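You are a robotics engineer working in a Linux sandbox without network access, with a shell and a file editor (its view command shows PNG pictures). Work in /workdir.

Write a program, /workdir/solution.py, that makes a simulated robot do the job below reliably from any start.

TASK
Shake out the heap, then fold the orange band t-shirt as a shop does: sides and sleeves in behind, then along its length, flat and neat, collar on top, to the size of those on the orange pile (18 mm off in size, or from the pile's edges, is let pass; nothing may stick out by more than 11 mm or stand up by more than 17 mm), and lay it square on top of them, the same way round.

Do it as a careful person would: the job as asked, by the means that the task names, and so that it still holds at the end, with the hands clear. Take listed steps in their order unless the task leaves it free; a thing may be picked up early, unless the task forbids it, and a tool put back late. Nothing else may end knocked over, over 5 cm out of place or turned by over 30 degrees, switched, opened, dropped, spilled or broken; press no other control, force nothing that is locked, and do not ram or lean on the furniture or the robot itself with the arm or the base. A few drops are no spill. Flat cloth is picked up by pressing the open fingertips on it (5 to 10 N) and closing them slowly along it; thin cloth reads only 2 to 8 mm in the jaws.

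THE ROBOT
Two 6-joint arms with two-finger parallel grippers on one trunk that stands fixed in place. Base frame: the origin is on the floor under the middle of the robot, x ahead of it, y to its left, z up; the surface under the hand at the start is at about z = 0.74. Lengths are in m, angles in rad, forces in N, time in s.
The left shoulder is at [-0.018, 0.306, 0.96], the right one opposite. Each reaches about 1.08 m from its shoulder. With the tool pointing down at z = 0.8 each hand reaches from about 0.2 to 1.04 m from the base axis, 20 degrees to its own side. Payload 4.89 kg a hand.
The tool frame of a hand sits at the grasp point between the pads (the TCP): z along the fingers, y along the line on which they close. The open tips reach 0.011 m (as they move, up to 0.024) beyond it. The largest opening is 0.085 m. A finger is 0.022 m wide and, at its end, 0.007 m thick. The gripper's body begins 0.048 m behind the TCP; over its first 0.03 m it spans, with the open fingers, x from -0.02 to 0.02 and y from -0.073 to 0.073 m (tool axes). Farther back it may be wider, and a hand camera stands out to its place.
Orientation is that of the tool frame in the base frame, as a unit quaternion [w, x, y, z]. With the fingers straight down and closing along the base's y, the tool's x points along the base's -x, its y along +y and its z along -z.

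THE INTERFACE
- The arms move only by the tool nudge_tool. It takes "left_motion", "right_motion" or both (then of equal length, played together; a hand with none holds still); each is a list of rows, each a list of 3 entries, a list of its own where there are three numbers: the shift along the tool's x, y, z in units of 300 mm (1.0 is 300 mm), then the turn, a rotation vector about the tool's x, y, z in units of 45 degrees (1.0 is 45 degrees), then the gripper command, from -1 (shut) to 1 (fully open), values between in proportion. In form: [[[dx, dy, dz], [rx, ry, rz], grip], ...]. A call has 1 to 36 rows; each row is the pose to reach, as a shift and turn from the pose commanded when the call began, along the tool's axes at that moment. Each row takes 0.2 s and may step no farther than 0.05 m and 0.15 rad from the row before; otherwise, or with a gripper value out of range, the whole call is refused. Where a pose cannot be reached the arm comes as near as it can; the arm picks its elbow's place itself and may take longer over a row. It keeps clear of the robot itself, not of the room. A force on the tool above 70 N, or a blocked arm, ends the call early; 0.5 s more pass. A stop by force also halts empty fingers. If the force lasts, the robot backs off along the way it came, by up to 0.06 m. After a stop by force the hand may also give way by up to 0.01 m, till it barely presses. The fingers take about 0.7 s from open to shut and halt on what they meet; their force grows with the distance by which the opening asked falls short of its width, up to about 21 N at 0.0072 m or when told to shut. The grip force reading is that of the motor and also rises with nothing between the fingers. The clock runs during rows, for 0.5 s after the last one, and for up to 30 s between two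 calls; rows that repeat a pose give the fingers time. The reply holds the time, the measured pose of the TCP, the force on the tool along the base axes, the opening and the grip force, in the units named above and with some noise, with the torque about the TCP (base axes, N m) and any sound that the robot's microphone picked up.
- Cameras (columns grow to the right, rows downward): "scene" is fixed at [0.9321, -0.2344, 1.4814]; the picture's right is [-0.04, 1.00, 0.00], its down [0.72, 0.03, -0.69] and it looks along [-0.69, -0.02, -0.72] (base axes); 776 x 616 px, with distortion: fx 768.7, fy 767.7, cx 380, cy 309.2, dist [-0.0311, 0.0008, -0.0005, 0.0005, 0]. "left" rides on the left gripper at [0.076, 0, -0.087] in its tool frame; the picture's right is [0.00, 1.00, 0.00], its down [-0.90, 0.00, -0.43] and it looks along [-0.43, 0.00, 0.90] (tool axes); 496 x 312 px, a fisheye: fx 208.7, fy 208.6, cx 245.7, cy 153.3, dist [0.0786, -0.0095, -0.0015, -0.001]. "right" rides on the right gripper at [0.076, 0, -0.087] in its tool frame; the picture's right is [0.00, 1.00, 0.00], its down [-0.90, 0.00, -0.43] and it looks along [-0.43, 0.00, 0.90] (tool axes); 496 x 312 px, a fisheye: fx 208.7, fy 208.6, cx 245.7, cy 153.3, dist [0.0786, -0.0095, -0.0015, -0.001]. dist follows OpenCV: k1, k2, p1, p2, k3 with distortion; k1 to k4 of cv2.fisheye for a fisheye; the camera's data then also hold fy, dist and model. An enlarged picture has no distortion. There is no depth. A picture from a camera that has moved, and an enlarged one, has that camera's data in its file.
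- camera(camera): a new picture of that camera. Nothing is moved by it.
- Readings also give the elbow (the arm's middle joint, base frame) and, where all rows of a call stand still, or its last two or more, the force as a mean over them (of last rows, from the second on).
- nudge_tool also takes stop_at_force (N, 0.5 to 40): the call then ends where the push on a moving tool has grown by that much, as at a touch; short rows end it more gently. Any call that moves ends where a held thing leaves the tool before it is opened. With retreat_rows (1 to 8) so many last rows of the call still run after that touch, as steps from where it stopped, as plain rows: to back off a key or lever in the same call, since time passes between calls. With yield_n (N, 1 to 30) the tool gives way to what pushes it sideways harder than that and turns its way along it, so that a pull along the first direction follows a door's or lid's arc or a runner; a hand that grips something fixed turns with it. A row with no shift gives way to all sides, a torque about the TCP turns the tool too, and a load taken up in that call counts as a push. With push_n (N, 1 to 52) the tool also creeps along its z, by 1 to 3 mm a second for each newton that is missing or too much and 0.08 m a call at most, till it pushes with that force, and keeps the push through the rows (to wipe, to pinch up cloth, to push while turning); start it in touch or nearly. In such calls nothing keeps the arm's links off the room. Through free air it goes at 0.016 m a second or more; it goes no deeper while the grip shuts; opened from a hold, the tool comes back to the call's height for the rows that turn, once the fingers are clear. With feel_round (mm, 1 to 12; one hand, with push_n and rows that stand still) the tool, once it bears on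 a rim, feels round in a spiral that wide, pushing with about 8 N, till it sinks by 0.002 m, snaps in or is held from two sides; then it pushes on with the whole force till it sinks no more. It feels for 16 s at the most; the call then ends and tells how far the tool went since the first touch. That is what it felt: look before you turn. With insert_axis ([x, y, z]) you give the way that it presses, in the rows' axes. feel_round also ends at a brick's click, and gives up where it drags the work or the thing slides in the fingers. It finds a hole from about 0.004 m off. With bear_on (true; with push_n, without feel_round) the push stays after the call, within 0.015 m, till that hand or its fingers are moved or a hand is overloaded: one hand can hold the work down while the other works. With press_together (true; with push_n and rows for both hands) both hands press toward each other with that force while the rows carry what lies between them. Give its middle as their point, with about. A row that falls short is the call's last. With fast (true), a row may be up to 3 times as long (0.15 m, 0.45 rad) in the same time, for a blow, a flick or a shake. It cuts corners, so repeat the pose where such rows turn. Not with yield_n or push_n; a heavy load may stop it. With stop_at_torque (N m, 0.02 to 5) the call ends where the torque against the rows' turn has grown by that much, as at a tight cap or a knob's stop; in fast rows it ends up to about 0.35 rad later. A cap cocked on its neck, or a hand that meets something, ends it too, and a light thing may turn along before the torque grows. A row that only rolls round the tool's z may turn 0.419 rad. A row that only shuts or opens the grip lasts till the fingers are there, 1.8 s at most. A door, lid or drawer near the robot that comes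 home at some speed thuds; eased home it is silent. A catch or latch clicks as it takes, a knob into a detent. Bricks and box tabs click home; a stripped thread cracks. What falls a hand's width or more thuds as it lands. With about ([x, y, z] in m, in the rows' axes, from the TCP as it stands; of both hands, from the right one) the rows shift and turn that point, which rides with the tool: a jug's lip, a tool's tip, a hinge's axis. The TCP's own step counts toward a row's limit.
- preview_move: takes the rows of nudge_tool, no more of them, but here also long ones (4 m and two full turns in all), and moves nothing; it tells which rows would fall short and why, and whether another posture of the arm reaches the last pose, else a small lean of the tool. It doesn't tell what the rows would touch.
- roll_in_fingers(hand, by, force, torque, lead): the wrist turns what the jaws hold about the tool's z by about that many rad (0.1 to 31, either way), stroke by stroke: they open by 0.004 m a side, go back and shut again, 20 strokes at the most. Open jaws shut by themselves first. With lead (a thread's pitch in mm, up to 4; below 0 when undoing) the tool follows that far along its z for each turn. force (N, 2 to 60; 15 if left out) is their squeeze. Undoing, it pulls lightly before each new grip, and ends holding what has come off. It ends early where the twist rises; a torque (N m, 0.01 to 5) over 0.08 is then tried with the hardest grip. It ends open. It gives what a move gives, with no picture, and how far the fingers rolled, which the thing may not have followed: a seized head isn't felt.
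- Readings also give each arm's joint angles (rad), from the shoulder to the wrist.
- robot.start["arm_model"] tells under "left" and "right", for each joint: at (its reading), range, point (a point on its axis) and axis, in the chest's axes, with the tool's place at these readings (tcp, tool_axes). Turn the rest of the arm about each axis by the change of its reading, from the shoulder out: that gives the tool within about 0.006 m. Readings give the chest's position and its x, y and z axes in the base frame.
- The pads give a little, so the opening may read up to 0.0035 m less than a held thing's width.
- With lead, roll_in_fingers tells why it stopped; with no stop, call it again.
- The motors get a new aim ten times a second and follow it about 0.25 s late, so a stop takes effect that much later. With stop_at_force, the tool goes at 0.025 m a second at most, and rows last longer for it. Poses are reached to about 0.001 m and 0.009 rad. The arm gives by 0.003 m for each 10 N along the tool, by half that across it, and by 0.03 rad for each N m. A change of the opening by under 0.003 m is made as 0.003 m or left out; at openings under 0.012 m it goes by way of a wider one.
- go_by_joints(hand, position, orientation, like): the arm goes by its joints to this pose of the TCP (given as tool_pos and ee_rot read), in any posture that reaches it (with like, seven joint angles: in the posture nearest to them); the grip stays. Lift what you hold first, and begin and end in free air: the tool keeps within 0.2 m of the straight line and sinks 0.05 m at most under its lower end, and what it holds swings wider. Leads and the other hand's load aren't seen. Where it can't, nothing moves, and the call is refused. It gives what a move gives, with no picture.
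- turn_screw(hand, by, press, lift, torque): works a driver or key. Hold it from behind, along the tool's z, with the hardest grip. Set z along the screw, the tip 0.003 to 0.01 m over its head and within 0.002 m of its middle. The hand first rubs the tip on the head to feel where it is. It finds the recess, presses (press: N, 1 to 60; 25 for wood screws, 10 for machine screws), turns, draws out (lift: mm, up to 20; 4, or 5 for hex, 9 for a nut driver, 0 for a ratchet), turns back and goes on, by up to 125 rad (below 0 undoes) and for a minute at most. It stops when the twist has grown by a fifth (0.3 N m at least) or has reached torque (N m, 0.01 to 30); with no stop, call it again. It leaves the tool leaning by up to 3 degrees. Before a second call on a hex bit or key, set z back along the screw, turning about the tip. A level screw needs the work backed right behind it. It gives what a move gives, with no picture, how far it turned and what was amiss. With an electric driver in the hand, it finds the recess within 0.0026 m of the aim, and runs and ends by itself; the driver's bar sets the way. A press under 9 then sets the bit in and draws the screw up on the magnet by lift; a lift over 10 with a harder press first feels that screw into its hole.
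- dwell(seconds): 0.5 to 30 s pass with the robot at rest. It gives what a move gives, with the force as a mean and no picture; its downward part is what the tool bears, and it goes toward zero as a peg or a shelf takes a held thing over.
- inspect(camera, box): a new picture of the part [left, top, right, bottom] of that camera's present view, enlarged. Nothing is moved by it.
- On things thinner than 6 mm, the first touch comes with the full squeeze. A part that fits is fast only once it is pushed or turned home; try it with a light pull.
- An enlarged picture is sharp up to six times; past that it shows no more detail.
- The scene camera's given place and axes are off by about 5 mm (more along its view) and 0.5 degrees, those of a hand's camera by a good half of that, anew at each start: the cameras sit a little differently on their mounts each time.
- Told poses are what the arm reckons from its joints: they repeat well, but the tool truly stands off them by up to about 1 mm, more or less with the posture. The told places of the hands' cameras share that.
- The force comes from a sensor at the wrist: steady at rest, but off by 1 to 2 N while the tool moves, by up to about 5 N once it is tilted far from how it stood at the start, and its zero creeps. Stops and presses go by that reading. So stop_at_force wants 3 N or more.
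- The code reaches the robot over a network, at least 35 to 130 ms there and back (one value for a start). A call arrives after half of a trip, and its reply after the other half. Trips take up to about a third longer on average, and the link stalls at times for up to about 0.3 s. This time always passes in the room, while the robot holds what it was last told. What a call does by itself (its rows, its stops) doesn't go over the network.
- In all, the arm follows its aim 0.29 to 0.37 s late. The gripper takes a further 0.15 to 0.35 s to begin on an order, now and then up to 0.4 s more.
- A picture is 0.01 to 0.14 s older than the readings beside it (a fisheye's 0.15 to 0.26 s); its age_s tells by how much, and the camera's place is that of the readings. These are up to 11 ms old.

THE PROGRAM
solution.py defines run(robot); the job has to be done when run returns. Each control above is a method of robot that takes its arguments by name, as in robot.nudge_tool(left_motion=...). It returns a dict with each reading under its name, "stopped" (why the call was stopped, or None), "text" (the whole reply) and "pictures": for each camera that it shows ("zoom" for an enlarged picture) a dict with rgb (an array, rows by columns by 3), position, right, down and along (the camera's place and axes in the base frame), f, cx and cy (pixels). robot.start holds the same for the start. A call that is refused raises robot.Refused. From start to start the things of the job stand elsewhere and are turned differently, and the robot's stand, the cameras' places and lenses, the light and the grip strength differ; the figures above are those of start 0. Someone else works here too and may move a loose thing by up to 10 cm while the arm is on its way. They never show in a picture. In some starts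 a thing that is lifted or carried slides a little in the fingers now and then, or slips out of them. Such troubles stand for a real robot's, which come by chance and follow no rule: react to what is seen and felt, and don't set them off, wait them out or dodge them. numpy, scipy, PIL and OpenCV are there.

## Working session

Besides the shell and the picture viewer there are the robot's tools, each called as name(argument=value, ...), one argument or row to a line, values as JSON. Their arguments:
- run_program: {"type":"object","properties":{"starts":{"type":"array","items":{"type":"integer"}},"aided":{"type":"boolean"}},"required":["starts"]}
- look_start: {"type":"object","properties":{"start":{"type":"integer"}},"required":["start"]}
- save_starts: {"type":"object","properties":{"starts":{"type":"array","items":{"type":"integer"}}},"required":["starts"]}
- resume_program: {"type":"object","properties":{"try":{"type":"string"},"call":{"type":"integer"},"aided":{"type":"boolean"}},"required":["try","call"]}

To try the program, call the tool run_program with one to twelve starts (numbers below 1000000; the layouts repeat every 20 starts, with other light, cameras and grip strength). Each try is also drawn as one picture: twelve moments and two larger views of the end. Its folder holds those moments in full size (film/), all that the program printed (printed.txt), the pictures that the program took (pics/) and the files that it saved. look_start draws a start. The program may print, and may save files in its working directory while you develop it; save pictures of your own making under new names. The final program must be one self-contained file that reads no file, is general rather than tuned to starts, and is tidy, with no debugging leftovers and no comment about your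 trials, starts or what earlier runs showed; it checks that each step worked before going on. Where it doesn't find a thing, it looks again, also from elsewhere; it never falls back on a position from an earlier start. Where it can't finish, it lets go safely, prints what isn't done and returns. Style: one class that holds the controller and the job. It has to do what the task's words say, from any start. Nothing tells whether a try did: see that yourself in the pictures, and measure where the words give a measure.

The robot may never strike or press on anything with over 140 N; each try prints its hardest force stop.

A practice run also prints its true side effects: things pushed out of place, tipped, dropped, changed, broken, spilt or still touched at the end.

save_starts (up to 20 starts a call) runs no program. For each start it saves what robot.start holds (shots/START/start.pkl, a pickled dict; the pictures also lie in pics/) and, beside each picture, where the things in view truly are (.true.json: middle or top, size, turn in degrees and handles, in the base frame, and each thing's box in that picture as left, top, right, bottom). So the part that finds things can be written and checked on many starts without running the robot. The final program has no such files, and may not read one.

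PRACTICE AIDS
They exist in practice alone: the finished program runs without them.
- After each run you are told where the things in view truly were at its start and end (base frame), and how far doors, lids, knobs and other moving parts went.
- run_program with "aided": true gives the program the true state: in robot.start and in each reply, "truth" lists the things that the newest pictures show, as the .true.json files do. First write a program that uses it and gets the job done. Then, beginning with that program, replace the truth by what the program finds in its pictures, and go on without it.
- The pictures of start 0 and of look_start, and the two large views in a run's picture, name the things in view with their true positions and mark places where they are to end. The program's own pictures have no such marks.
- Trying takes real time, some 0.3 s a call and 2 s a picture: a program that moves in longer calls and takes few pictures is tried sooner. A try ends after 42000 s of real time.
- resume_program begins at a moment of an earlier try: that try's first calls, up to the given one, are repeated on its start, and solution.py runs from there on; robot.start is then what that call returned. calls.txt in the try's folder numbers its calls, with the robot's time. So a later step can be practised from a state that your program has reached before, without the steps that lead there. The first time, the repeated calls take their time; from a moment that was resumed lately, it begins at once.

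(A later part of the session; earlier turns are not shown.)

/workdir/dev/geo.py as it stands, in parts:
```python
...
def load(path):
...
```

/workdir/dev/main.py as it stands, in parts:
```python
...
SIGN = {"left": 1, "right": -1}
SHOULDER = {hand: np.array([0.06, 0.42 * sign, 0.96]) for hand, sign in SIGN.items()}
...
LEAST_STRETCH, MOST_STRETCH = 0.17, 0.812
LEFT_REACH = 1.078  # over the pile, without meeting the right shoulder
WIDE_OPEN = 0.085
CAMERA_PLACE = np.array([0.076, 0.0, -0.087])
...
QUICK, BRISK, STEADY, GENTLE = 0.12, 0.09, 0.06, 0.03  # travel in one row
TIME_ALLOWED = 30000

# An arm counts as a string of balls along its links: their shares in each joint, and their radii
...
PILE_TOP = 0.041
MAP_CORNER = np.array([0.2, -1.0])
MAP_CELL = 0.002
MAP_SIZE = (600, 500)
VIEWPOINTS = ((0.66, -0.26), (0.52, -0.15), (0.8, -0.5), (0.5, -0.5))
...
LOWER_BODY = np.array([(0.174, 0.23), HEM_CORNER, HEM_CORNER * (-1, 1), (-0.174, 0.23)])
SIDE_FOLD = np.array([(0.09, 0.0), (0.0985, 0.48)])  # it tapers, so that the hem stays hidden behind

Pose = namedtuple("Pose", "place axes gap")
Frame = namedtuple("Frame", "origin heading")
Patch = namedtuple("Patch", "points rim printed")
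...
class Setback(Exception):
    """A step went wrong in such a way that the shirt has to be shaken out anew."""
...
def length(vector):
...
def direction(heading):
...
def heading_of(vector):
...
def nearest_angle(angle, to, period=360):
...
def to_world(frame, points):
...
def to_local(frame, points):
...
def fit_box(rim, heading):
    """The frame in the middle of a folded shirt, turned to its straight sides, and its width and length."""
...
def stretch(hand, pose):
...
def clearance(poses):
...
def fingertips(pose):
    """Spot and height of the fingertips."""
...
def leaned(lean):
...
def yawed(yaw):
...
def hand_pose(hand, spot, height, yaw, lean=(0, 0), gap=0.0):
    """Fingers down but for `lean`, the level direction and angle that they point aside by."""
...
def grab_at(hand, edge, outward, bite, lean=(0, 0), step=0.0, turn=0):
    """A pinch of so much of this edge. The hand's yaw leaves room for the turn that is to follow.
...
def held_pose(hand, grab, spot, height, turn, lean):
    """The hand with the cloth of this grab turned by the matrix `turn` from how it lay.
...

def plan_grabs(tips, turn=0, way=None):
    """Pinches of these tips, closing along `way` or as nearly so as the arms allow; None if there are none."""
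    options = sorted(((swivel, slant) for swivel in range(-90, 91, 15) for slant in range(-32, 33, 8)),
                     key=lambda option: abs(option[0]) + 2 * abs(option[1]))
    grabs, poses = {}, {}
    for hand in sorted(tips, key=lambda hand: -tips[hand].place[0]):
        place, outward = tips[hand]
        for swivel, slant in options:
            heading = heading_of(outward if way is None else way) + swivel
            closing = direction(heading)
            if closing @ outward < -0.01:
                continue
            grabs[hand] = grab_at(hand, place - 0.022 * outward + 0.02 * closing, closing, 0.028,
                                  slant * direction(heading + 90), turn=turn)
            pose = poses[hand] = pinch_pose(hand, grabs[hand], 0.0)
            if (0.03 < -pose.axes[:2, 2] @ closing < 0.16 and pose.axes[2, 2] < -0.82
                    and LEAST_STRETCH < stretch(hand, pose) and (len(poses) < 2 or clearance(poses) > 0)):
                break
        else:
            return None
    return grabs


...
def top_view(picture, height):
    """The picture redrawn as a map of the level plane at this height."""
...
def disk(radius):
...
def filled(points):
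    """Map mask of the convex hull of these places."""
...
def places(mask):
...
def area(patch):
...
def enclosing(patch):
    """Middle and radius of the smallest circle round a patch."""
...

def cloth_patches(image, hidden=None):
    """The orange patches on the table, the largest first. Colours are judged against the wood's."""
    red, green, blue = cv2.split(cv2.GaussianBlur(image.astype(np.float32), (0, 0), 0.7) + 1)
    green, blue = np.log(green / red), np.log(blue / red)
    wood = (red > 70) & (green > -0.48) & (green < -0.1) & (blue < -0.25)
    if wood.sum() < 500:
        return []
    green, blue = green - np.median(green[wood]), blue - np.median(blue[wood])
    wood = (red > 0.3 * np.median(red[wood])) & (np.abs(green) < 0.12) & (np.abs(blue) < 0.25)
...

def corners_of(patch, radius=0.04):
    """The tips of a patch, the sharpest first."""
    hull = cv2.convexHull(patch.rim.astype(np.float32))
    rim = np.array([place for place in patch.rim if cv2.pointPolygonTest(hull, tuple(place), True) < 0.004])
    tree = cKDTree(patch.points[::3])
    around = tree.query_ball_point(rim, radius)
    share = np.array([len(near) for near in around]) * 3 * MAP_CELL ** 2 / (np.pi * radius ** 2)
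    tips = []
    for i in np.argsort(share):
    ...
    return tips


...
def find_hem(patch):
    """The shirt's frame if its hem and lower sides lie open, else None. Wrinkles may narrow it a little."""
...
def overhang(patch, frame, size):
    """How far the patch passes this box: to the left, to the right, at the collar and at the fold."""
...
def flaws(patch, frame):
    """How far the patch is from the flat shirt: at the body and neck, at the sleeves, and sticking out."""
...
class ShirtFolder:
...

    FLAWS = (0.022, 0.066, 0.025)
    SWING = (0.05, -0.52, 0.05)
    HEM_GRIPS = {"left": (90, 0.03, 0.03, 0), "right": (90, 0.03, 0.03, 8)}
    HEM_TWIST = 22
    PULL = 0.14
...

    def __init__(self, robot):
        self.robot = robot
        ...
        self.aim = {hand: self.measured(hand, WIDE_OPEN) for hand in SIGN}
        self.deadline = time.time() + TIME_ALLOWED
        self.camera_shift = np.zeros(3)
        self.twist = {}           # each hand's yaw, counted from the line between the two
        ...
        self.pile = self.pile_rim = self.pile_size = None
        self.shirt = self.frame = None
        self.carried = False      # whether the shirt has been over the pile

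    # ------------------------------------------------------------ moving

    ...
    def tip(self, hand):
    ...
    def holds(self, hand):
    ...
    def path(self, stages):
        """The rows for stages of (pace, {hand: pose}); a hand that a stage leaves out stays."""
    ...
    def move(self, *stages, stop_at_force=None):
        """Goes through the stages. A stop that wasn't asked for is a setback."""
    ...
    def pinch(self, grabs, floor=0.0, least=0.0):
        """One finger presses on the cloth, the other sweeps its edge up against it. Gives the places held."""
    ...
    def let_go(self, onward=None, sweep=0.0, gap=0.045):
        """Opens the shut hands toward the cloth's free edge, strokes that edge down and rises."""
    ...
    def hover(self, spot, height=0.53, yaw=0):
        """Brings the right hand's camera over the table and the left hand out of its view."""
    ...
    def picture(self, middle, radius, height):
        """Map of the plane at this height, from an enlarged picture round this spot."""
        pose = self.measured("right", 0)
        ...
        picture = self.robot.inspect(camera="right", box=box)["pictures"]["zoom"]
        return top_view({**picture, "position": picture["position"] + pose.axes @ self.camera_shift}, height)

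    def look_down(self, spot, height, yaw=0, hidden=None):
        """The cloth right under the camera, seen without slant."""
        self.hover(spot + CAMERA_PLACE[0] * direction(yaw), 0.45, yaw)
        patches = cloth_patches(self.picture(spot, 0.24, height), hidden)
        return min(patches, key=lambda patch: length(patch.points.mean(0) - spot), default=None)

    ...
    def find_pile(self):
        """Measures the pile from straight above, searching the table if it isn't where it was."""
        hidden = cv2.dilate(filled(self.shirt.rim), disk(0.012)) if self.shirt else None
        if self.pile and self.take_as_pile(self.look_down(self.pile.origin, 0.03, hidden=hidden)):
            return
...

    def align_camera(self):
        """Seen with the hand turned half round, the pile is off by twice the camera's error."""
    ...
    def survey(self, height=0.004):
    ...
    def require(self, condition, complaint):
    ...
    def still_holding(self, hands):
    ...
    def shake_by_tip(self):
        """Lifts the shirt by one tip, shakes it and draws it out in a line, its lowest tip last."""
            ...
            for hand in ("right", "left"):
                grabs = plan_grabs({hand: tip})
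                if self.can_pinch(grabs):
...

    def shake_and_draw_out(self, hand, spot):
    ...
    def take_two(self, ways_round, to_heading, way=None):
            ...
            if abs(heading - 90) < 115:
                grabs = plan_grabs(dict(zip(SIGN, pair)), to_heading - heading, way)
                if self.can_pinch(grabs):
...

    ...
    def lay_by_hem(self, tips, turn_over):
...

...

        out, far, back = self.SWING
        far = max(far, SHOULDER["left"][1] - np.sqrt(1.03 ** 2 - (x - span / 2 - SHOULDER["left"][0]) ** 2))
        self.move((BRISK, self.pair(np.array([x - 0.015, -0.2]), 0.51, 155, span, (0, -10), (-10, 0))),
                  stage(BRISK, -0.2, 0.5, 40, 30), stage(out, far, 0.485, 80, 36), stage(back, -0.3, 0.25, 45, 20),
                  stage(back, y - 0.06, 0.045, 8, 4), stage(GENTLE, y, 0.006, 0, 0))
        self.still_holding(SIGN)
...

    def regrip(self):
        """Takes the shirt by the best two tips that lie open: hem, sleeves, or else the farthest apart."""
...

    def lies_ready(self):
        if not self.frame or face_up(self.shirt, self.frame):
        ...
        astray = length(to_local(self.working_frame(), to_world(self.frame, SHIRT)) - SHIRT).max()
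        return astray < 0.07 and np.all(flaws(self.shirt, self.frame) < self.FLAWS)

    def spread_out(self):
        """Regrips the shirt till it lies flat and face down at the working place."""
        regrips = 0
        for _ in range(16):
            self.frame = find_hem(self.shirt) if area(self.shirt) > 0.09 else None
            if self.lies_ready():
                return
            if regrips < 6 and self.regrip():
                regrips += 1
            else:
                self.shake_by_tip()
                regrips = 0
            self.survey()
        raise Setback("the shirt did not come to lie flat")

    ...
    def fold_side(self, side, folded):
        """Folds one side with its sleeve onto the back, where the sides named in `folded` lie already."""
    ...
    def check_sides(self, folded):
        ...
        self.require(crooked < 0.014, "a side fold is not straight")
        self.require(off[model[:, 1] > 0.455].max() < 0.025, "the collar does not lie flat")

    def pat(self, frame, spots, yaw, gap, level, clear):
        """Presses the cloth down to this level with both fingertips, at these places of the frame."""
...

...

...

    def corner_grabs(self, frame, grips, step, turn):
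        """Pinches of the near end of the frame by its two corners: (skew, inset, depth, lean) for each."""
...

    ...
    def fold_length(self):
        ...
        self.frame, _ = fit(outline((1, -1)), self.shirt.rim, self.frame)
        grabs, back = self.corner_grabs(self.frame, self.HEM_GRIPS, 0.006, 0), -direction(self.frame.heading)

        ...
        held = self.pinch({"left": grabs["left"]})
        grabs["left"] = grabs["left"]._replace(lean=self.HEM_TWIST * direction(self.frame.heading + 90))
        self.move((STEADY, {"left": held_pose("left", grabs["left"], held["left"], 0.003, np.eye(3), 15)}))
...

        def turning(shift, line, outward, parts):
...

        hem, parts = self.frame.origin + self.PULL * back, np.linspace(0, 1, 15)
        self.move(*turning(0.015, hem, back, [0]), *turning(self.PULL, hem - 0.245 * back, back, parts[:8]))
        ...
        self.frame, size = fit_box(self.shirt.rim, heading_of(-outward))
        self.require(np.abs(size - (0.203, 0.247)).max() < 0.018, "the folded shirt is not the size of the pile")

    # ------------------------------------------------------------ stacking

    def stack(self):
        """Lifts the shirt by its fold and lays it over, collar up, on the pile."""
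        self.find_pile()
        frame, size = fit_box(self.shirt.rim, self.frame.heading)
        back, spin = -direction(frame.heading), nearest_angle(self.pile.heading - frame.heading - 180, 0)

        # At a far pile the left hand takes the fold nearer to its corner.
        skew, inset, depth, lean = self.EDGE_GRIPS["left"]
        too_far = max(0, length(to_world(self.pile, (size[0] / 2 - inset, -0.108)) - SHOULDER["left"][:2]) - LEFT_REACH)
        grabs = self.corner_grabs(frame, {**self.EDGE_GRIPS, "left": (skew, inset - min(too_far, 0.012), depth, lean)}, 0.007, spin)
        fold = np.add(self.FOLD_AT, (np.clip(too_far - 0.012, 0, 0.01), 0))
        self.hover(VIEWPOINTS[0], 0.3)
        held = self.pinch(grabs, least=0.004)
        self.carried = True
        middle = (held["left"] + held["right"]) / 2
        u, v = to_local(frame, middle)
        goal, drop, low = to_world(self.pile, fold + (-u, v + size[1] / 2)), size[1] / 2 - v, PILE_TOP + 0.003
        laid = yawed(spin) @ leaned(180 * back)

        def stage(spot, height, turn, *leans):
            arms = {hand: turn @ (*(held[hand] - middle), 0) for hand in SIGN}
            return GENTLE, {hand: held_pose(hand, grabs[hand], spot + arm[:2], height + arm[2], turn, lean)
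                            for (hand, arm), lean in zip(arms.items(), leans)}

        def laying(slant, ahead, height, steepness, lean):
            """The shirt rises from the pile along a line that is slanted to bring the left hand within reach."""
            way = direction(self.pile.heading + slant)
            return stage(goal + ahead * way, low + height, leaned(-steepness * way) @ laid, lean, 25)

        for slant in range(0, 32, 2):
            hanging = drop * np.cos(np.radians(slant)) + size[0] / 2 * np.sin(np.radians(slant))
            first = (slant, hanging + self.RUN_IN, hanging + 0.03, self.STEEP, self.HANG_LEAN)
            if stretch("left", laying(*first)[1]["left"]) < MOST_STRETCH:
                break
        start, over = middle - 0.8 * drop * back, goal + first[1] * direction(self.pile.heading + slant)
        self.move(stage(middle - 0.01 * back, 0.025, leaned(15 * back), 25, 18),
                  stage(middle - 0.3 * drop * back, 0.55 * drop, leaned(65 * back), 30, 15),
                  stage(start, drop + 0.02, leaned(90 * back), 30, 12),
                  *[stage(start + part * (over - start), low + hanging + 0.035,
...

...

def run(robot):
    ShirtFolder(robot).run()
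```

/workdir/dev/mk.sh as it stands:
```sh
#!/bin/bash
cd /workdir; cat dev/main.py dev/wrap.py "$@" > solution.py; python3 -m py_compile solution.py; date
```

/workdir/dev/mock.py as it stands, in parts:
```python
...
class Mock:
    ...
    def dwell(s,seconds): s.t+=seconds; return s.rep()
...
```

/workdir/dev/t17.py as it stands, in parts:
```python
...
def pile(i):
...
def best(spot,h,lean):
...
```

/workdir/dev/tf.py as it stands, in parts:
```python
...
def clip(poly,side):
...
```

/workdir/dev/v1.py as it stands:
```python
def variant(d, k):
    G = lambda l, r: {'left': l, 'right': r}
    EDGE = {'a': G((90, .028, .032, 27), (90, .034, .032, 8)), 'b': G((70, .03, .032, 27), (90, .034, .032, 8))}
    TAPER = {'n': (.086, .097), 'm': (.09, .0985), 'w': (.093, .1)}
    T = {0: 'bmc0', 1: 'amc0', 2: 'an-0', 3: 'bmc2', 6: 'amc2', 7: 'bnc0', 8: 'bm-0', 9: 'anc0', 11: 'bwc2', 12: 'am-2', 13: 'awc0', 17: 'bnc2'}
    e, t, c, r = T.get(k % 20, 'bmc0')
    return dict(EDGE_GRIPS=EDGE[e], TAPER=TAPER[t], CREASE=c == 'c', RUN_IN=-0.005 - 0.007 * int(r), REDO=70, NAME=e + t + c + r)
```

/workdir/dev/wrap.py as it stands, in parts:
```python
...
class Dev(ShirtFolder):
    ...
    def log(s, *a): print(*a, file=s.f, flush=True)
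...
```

View /workdir/dev/o.png

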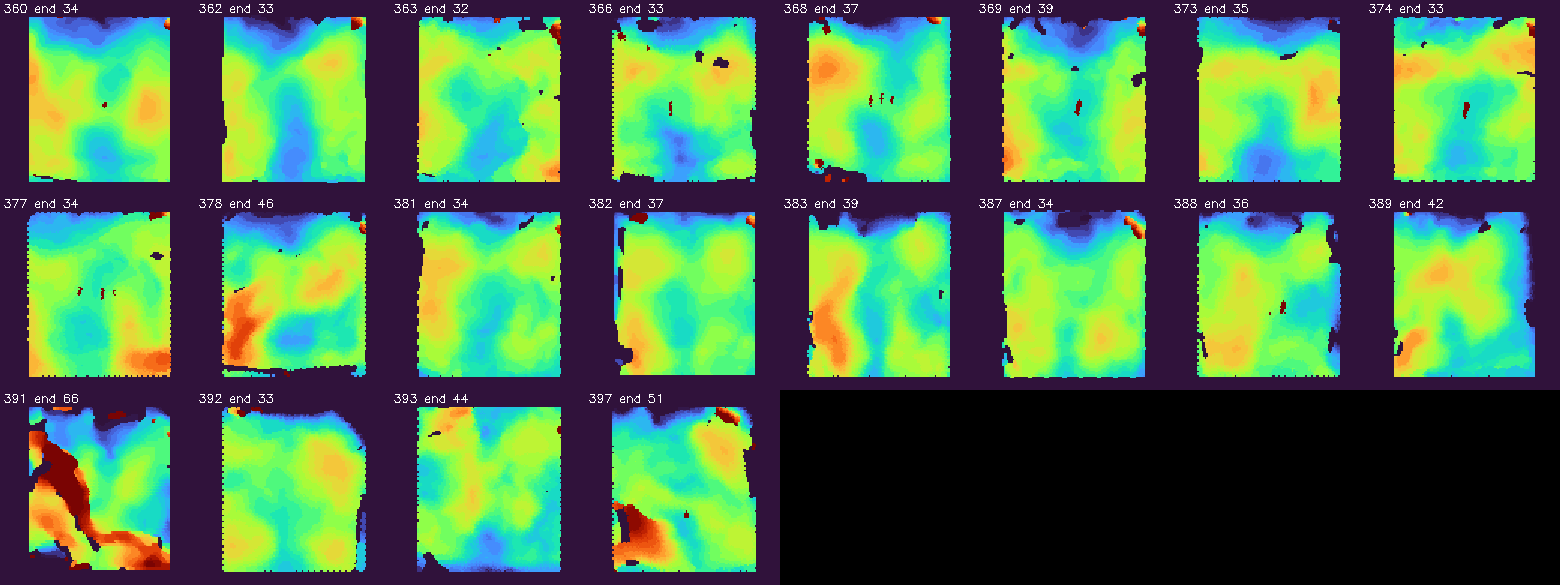

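```bash
cd /workdir && python3 - <<'EOF'
s=open('dev/main.py').read()
def rep(old,new,count=1):
    global s
    assert s.count(old)>=1,old
    s=s.replace(old,new) if count==0 else s.replace(old,new,count)
def between(a,b,new):
    global s
    i=s.index(a); j=s.index(b,i); s=s[:i]+new+s[j:]

rep("TIME_ALLOWED = 30000\n","LAST_NEW_START, TIME_ALLOWED = 24000, 38000  # seconds\n")
rep("SIDE_FOLD = np.array([(0.09, 0.0), (0.0985, 0.48)])  # it tapers, so that the hem stays hidden behind\n",
"""SIDE_FOLD = np.array([(0.08, 0.0), (0.0985, 0.48)])  # it tapers, so that the hem stays hidden behind
FLAT_ENOUGH = np.array([0.022, 0.066, 0.025])  # see flaws()

# Folding and stacking. A grip on the end of a strip is (skew, inset from the side, depth, lean).
HEM_GRIPS = {"left": (90, 0.03, 0.03, 0), "right": (90, 0.03, 0.03, 8)}
FOLD_GRIPS = {"left": (70, 0.03, 0.032, 27), "right": (90, 0.034, 0.032, 8)}
PULL = 0.14         # toward the left hand, before the strip is folded
FOLD_ROLL = 0.027   # the fold rolls this far toward the hem when the shirt is turned over
SAG = 0.3           # the share of a slant that the hanging shirt gives back
OFF_PILE, STICKS_OUT, STANDS_UP = 0.018, 0.011, 0.017
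""")

# clutter-aware pinches
rep('''def plan_grabs(tips, turn=0, way=None):
    """Pinches of these tips, closing along `way` or as nearly so as the arms allow; None if there are none."""''',
'''def in_the_way(clutter, grab):
    """Whether the fingers would sweep over any of these places."""
    u, v = to_local(Frame(grab.anchor, heading_of(grab.outward)), clutter).T
    return np.sum((np.abs(u) < 0.017) & (v > -0.012) & (v < grab.gap + 0.013)) > 2


def plan_grabs(tips, clutter, turn=0, way=None):
    """Pinches of these tips, closing along `way` or as nearly so as there is room for; or None."""''')
rep('''                    and LEAST_STRETCH < stretch(hand, pose) and (len(poses) < 2 or clearance(poses) > 0)):''',
'''                    and LEAST_STRETCH < stretch(hand, pose) and not in_the_way(clutter, grabs[hand])
                    and (len(poses) < 2 or clearance(poses) > 0)):''')
rep("plan_grabs({hand: tip})","plan_grabs({hand: tip}, places(self.clutter))")
rep("plan_grabs(dict(zip(SIGN, pair)), to_heading - heading, way)","plan_grabs(dict(zip(SIGN, pair)), places(self.clutter), to_heading - heading, way)")

between("def cloth_patches(","def corners_of(",'''def colours(image):
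    """Brightness, greenness and blueness of a map as against the wood's, and the mask of the table."""
    red, green, blue = cv2.split(cv2.GaussianBlur(image.astype(np.float32), (0, 0), 0.7) + 1)
    green, blue = np.log(green / red), np.log(blue / red)
    wood = (red > 70) & (green > -0.48) & (green < -0.1) & (blue < -0.25)
    if wood.sum() < 500:
        return red, green, blue, np.zeros_like(wood)
    light, green, blue = red / np.median(red[wood]), green - np.median(green[wood]), blue - np.median(blue[wood])
    wood = (light > 0.3) & (np.abs(green) < 0.12) & (np.abs(blue) < 0.25)
    bright = wood | (is_orange(green, blue) & (light > 0.4))
    _, labels, stats, _ = cv2.connectedComponentsWithStats(
        cv2.morphologyEx(bright.astype(np.uint8), cv2.MORPH_OPEN, disk(0.006)))
    if len(stats) > 1:
        wood &= labels == 1 + np.argmax(stats[1:, cv2.CC_STAT_AREA])
    return light, green, blue, filled(places(wood)) > 0 if wood.any() else wood


def is_orange(green, blue):
    return (green < -0.21) & (green > -0.8) & (blue < -0.12)


def cloth_patches(image, hidden=0):
    """The orange patches on the table, with their print filled in; the largest first."""
    light, green, blue, table = colours(image)
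    orange = is_orange(green, blue) & (light > 0.12) & table & (hidden == 0)
    pale = (blue > 0.05) & (green > -0.1)
    inked = (green < -0.1) | (pale & (blue > 0.15) & (light > 0.92))
    near = cv2.dilate(cv2.morphologyEx(orange.astype(np.uint8), cv2.MORPH_OPEN, disk(0.008)), disk(0.024))
    mask = cv2.morphologyEx(orange * near, cv2.MORPH_CLOSE, disk(0.008))
    mask |= inked * cv2.morphologyEx(mask, cv2.MORPH_CLOSE, disk(0.03))
    mask = cv2.morphologyEx(cv2.morphologyEx(mask, cv2.MORPH_CLOSE, disk(0.008)), cv2.MORPH_OPEN, disk(0.004))
    patches = []
    for contour in cv2.findContours(mask, cv2.RETR_EXTERNAL, cv2.CHAIN_APPROX_NONE)[0]:
        if cv2.contourArea(contour) * MAP_CELL ** 2 > 0.01:
            inside = cv2.drawContours(np.zeros_like(mask), [contour], 0, 1, cv2.FILLED) > 0
            patches.append(Patch(places(inside), MAP_CORNER + MAP_CELL * contour[:, 0, ::-1], places(inside & pale)))
    return sorted(patches, key=area, reverse=True)


def other_things(image, shirt, known):
    """Map mask of what else lies on the table. What the picture doesn't show stays as known."""
    _, green, blue, table = colours(image)
    shown = cv2.erode(table.astype(np.uint8), disk(0.008)) > cv2.dilate(filled(shirt.rim), disk(0.03))
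    return np.where(shown, (np.abs(green) > 0.17) | (np.abs(blue) > 0.35), known)


def grain(picture):
    grey = np.log(picture["rgb"].sum(2, dtype=np.float32) + 30)
    fine = cv2.GaussianBlur(grey, (0, 0), 1.3) - cv2.GaussianBlur(grey, (0, 0), 5)
    return {**picture, "rgb": fine / np.sqrt(cv2.GaussianBlur(fine ** 2, (0, 0), 5) + 1e-5)}


def relief(pictures, inside):
    """How far each place of this mask on the pile stands above the middle level of them all.

    A place has the height at which the cloth's grain in the two pictures matches best.
    """
    first, second = map(grain, pictures)
    heights = PILE_TOP + np.arange(-0.004, 0.07, 0.0015)
    match = np.array([cv2.GaussianBlur(top_view(first, height) * top_view(second, height), (0, 0), 3)[inside]
                      for height in heights])
    found, rise = heights[match.argmax(0)], np.zeros(inside.shape, np.float32)
    rise[inside] = np.where(match.max(0) > 0.3, found - np.median(found), 0)
    return cv2.morphologyEx(rise, cv2.MORPH_OPEN, disk(0.006))[inside]


''')

between("    FLAWS = (0.022","    def __init__(","")
rep("        self.deadline = time.time() + TIME_ALLOWED\n","        self.began = time.time()\n")
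rep("        self.shirt = self.frame = None\n","        self.shirt = self.frame = None\n        self.clutter = np.zeros(MAP_SIZE[::-1], bool)\n")
rep("out, far, back = self.SWING\n        far = max(far, SHOULDER","far = max(-0.52, SHOULDER")
rep("stage(out, far, 0.485, 80, 36), stage(back, -0.3, 0.25, 45, 20)","stage(0.05, far, 0.485, 80, 36), stage(0.05, -0.3, 0.25, 45, 20)")
rep("stage(back, y - 0.06","stage(0.05, y - 0.06")

# pictures
rep('''        """Map of the plane at this height, from an enlarged picture round this spot."""''','''        """An enlarged picture round this spot."""''')
rep('''        return top_view({**picture, "position": picture["position"] + pose.axes @ self.camera_shift}, height)
''','''        return {**picture, "position": picture["position"] + pose.axes @ self.camera_shift}

    def map_of(self, middle, radius, height):
        return top_view(self.picture(middle, radius, height), height)
''')
rep("cloth_patches(self.picture(","cloth_patches(self.map_of(",0)
rep("yaw=0, hidden=None):","yaw=0, hidden=0):")
rep("if self.shirt else None\n","if self.shirt else 0\n")
between("            patches = cloth_patches(self.map_of(np.subtract(spot","        return None\n\n    def survey",'''            image = self.map_of(np.subtract(spot, (0.04, 0)), 0.44, height)
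            patches = cloth_patches(image, hidden)
            if patches:
                middle, radius = enclosing(patches[0])
                closer = cloth_patches(self.map_of(middle, radius + 0.07, height), hidden)
                shirt = closer[0] if closer and area(closer[0]) > 0.9 * area(patches[0]) else patches[0]
                self.clutter = other_things(image, shirt, self.clutter)
                return shirt
''')

# spreading
rep("    def lies_ready(self):","    def lies_ready(self, leeway):")
rep("< self.FLAWS)","< leeway * FLAT_ENOUGH)")
between("        regrips = 0\n        for _ in range(16)","        raise Setback(\"the shirt did not come",'''        regrips = 0
        for _ in range(20):
            self.frame = find_hem(self.shirt) if area(self.shirt) > 0.09 else None
            if self.lies_ready(1 + 0.12 * max(0, regrips - 3)):
                return
            if regrips < 7 and self.regrip():
                regrips += 1
            else:
                self.shake_by_tip()
                regrips = 0
            self.survey()
''')
rep("< 0.025, \"the collar does not lie flat\")","< 0.027, \"the collar does not lie flat\")")
between("    def pat(self","    def corner_grabs(","")

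# length fold
rep("self.HEM_GRIPS","HEM_GRIPS"); rep("self.HEM_TWIST","22"); rep("self.PULL","PULL",0)
rep("        self.move(*turning(PULL, collar + self.UPPER_HALF * outward, outward, parts[8:]))","        self.move(*turning(PULL, (collar + hem) / 2 - FOLD_ROLL * outward, outward, parts[8:]))")
rep('np.abs(size - (0.203, 0.247)).max() < 0.018','np.abs(size - (0.202, 0.233 + FOLD_ROLL)).max() < 0.02')

between("    # ------------------------------------------------------------ stacking","def run(robot):",'''    # ------------------------------------------------------------ stacking

    def stack(self):
        """Lifts the shirt by its fold and lays it over, collar up, on the pile."""
        self.find_pile()
        frame, size = fit_box(self.shirt.rim, self.frame.heading)
        back, spin = -direction(frame.heading), nearest_angle(self.pile.heading - frame.heading - 180, 0)

        # At a far pile the left hand takes the fold nearer to its corner.
        skew, inset, depth, lean = FOLD_GRIPS["left"]
        last_spot = to_world(self.pile, (size[0] / 2 - 0.005 - inset, -0.108))
        too_far = max(0, length(last_spot - SHOULDER["left"][:2]) - LEFT_REACH)
        grips = {**FOLD_GRIPS, "left": (skew, inset - min(too_far, 0.012), depth, lean)}
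        grabs = self.corner_grabs(frame, grips, 0.007, spin)
        self.hover(VIEWPOINTS[0], 0.3)
        held = self.pinch(grabs, least=0.004)
        self.carried = True

        middle = (held["left"] + held["right"]) / 2
        u, v = to_local(frame, middle)
        goal = to_world(self.pile, (np.clip(too_far - 0.012, 0, 0.01) - u, v + size[1] / 2 - 0.12))
        drop, low, laid = size[1] / 2 - v, PILE_TOP + 0.003, yawed(spin) @ leaned(180 * back)

        def stage(spot, height, turn, *leans):
            arms = {hand: turn @ (*(held[hand] - middle), 0) for hand in SIGN}
            return GENTLE, {hand: held_pose(hand, grabs[hand], spot + arm[:2], height + arm[2], turn, lean)
                            for (hand, arm), lean in zip(arms.items(), leans)}

        def laying(slant, ahead, height, steepness):
            """The shirt rises from the pile along a line that is slanted to bring the left hand within reach."""
            way, aside = direction(self.pile.heading + slant), direction(self.pile.heading + slant - 90)
            turn = leaned(np.interp(steepness, (30, 80), (0, SAG * slant)) * aside) @ leaned(-steepness * way) @ laid
            return stage(goal + ahead * way, low + height, turn, 62 if steepness > 30 else 50, 25)

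        for slant in range(30):
            hanging = drop * np.cos(np.radians(slant)) + size[0] / 2 * np.sin(np.radians(slant))
            ahead = hanging - 0.012 - 0.0006 * slant
            if stretch("left", laying(slant, ahead, hanging + 0.03, 80)[1]["left"]) < MOST_STRETCH:
                break
        start, over = middle - 0.8 * drop * back, goal + ahead * direction(self.pile.heading + slant)
        self.move(stage(middle - 0.01 * back, 0.025, leaned(15 * back), 25, 18),
                  stage(middle - 0.3 * drop * back, 0.55 * drop, leaned(65 * back), 30, 15),
                  stage(start, drop + 0.02, leaned(90 * back), 30, 12),
                  *[stage(start + part * (over - start), low + hanging + 0.035,
                          yawed(part * (spin + slant)) @ leaned(90 * back), *leans)
                    for part, *leans in ((0.25, 30, 12), (0.5, 40, 15), (0.75, 55, 35))],
                  laying(slant, ahead, hanging + 0.03, 80))
        self.still_holding(SIGN)
        self.move(laying(slant, ahead - 0.008, hanging - 0.005, 80), laying(slant, 0.46 * ahead, 0.55 * hanging, 60),
                  laying(slant, 0.12 * hanging, 0.2 * hanging, 30), laying(slant, 0, 0, 0))
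        self.still_holding(SIGN)
        self.let_go({hand: (laid @ (*grab.outward, 0))[:2] for hand, grab in grabs.items()}, 0.008)

    def look_at_stack(self):
        self.shirt = self.look_down(self.pile.origin, 0.05)
        self.require(self.shirt, "the pile is out of sight")

    def over_pile(self, pace, spot, height, gap=WIDE_OPEN):
        """A stage with the right hand's open fingers at this spot and height on the pile."""
        return pace, {"right": hand_pose("right", to_world(self.pile, spot), PILE_TOP + height, self.pile.heading, gap=gap)}

    def slide_square(self):
        """Where the shirt hangs over one side of the pile, slides it back under two fingertips."""
        self.look_at_stack()
        left, right, _, _ = overhang(self.shirt, self.pile, self.pile_size)
        if abs(left - right) > 0.01:
            u, v = to_local(self.pile, self.shirt.rim).T
            u, half = u * np.sign(left - right), np.clip(0.33 * (left - right), -0.01, 0.01)
            v = np.clip(v[u > u.max() - 0.005].mean(), -0.05, 0.05)
            self.move(*[self.over_pile(pace, (u, v), height) for pace, u, height in (
                (QUICK, half, 0.07), (QUICK, half, 0.07), (GENTLE, half, 0.014), (GENTLE, half, 0.011),
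                (0.005, -half, 0.011), (GENTLE, -half, 0.011), (GENTLE, -half, 0.07))])

    def pat(self, spots, gap, level=0.008):
        """Presses the shirt down at these spots of the pile. The repeated rows keep the fingers from dragging."""
        self.move(self.over_pile(QUICK, spots[0], 0.09, gap),
                  *[self.over_pile(BRISK, spot, height, gap) for spot in spots
                    for height in (0.06, 0.06, level + 0.006, level, level, 0.06, 0.06)])

    def find_bumps(self):
        """How far the shirt on the pile stands up at most, and its highest spots."""
        pictures = []
        for shift in (0.035, -0.035):
            self.hover(self.pile.origin + (CAMERA_PLACE[0] + shift, shift), 0.28)
            self.reading = self.robot.dwell(seconds=0.5)
            pictures.append(self.picture(self.pile.origin, 0.18, 0.06))
        inside = filled(to_world(self.pile, [(u, v) for u in (0.096, -0.096) for v in (0.11, -0.11)])) > 0
        rise, local, spots = relief(pictures, inside), to_local(self.pile, places(inside)), []
        most = rise.max()
        while len(spots) < 4 and rise.max() > 0.6 * most > 0:
            spots.append(np.clip(local[rise == rise.max()][0], (-0.072, -0.1), (0.072, 0.09)))
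            rise[length(local - local[rise.argmax()]) < 0.035] = 0
        return most, spots

    def smooth(self):
        """Squares the shirt with the pile and pats it flat, from its fold to its collar."""
        spots = [(u, -0.102) for u in (0.012, -0.012, -0.04, 0.04)]
        spots += [(u, v) for v, both in ((-0.065, (0.036, -0.012)), (-0.025, (-0.036, 0.012)),
                                         (0.015, (0.036, -0.012)), (0.055, (-0.036, 0.012))) for u in both]
        self.slide_square()
        self.pat(spots, WIDE_OPEN)
        self.slide_square()
        for _ in range(3):
            self.stands_up, spots = self.find_bumps()
            if self.stands_up < 0.009:
                break
            self.pat(spots, 0.025)
        else:
            self.stands_up, _ = self.find_bumps()

    def faults(self):
        """What is wrong with the shirt on the pile, in words."""
        self.look_at_stack()
        off = overhang(self.shirt, self.pile, self.pile_size).max()
        out = overhang(self.shirt, *fit_box(self.shirt.rim, self.pile.heading)).max()
        checks = {f"it passes the pile's edge by {1000 * off:.0f} mm": off > OFF_PILE,
                  f"a part sticks out by {1000 * out:.0f} mm": out > STICKS_OUT,
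                  f"a part stands up by {1000 * self.stands_up:.0f} mm": self.stands_up > STANDS_UP,
                  "its print is not on top": len(self.shirt.printed) < 200}
        return [words for words, wrong in checks.items() if wrong]

    def take_off_pile(self):
        """Picks the shirt off the pile by its chest and draws it out on the table."""
        grab = grab_at("right", to_world(self.pile, (0.017, 0.03)), direction(self.pile.heading + 90), 0.034)
        self.shake_and_draw_out("right", self.pinch({"right": grab}, PILE_TOP + 0.008)["right"])

    # ------------------------------------------------------------ the job

    def put_down(self):
        """Gets the shirt back onto the table from wherever a step broke off."""
        holding = [hand for hand in SIGN if self.holds(hand)]
        if not holding or max(self.tip(hand)[1] for hand in holding) < 0.04:
            return self.let_go()
        keep, other = ("right", "left") if "right" in holding else ("left", "right")
        pose = self.aim[other]._replace(gap=WIDE_OPEN)
        self.move((STEADY, {other: pose}), (STEADY, {other: pose._replace(place=pose.place + (0, 0, 0.05))}),
                  (QUICK, {other: hand_pose(other, (0.5, 0.3 if other == "left" else -0.72), 0.35, 0, gap=WIDE_OPEN)}))
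        self.shake_and_draw_out(keep, self.tip(keep)[0])

    def run(self):
        self.find_pile()
        self.align_camera()
        self.survey()
        steps = [self.spread_out, lambda: self.fold_side(1, ()), lambda: self.fold_side(-1, (1,)),
                 self.fold_length, self.stack, self.smooth]
        done, troubles, trouble = 0, 0, None
        while done < len(steps) and troubles < 12:
            try:
                if trouble:
                    self.put_down()
                    self.survey()
                trouble = None
                steps[done]()
                done += 1
            except Setback as setback:
                print("Setback:", setback)
                trouble, troubles = setback, troubles + 1
                if not isinstance(setback, Missed):
                    done = 0
        if done < len(steps):
            print("The shirt is not folded on the pile.")


''')
rep("        self.carried = False      # whether the shirt has been over the pile\n","        self.carried = False      # whether the shirt has been over the pile\n        self.stands_up = 0.0\n")
open('dev/main.py','w').write(s)
EOF
python3 -m py_compile dev/main.py; grep -n "self\.[A-Z]" dev/main.py
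cat > dev/t25.py <<'EOF'
import sys,glob,pickle,time; sys.path.insert(0,'/workdir/dev')
from main import *
from geo import save
for d in sorted(glob.glob(f'/workdir/runs/{sys.argv[1]}_start*')):
    try: D=pickle.load(open(d+'/s_end.pkl','rb')); E=pickle.load(open(d+'/end.pkl','rb'))
    except OSError: continue
    F=Frame(*E['pile']); inside=filled(to_world(F,[(u,v) for u in (.096,-.096) for v in (.11,-.11)]))>0; r=relief(D['pics'],inside); S=Patch(*E['shirt'])
    print(d[-3:],f'rise {1000*r.max():.1f} at',np.round(1000*to_local(F,places(inside))[r.argmax()]),f'T {1000*(D["truth"]["top_z"]-.781):.0f}','off',np.round(1000*overhang(S,F,E['size'])),'out',np.round(1000*overhang(S,*fit_box(S.rim,F.heading))),np.round(E['size'],3),len(S.printed))
EOF
python3 dev/t25.py '01[56]'
```

```text
360 rise 10.5 at [-61. -29.] T 34 off [25.  6. 22.  7.] out [3. 0. 8. 0.] [0.205 0.228] 1431
362 rise 15.0 at [-84.  92.] T 33 off [20.  6. 21.  7.] out [3. 3. 6. 1.] [0.206 0.229] 1623
363 rise 16.5 at [-86.  81.] T 32 off [28. 15. 25.  8.] out [2. 2. 6. 1.] [0.208 0.231] 1769
366 rise 10.5 at [-54.  25.] T 33 off [34. -1. 25.  1.] out [2. 2. 4. 2.] [0.206 0.231] 1790
368 rise 13.5 at [65. 29.] T 37 off [28. -3. 22.  4.] out [4. 3. 7. 1.] [0.205 0.229] 1688
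369 rise 13.5 at [ 89. -92.] T 39 off [41. 18. 22.  9.] out [10.  2.  6.  2.] [0.208 0.232] 1479
373 rise 10.5 at [-56. -19.] T 35 off [21. 15. 19.  8.] out [3. 1. 7. 1.] [0.206 0.23 ] 1805
374 rise 10.5 at [-90.  48.] T 33 off [28. 10. 23.  1.] out [8. 4. 9. 1.] [0.205 0.229] 1757
377 rise 16.5 at [-92. -93.] T 34 off [32. 11. 19. 14.] out [3. 3. 6. 1.] [0.204 0.228] 1673
378 rise 16.5 at [ 82. -88.] T 46 off [40.  6. 16.  0.] out [11.  3.  7.  1.] [0.208 0.232] 1616
381 rise 10.5 at [ 78. -30.] T 34 off [ 7.  7. 20.  6.] out [1. 1. 8. 1.] [0.204 0.228] 1645
382 rise 42.0 at [65. 94.] T 37 off [ 5. -2.  8.  8.] out [0. 0. 8. 0.] [0.207 0.231] 1706
383 rise 13.5 at [ 54. -92.] T 39 off [12. -4.  1. 10.] out [1. 1. 4. 2.] [0.208 0.232] 1671
387 rise 9.0 at [-83.  77.] T 34 off [9. 5. 9. 8.] out [1. 4. 5. 1.] [0.206 0.229] 1403
388 rise 9.0 at [ 41. -96.] T 36 off [16. -4.  4. 13.] out [3. 1. 7. 2.] [0.207 0.231] 1714
389 rise 13.5 at [ 79. -97.] T 42 off [18. -2. 11.  4.] out [1. 2. 4. 1.] [0.207 0.231] 1476
391 rise 36.0 at [51.  2.] T 66 off [17.  5. -2.  9.] out [3. 1. 5. 3.] [0.207 0.231] 884
392 rise 9.0 at [-64.  13.] T 33 off [24. -2.  5. 13.] out [ 2.  2. 10.  2.] [0.211 0.235] 1718
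393 rise 10.5 at [48. 92.] T 44 off [ 5. 14. 16. -4.] out [1. 2. 7. 2.] [0.208 0.231] 1718
397 rise 24.0 at [ 67. -55.] T 51 off [34. -4.  6.  8.] out [2. 3. 4. 1.] [0.206 0.23 ] 1396
```

```bash
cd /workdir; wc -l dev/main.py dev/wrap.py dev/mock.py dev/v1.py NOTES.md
```

```text
 1194 dev/main.py
  130 dev/wrap.py
   82 dev/mock.py
    7 dev/v1.py
   42 NOTES.md
 1455 total
```

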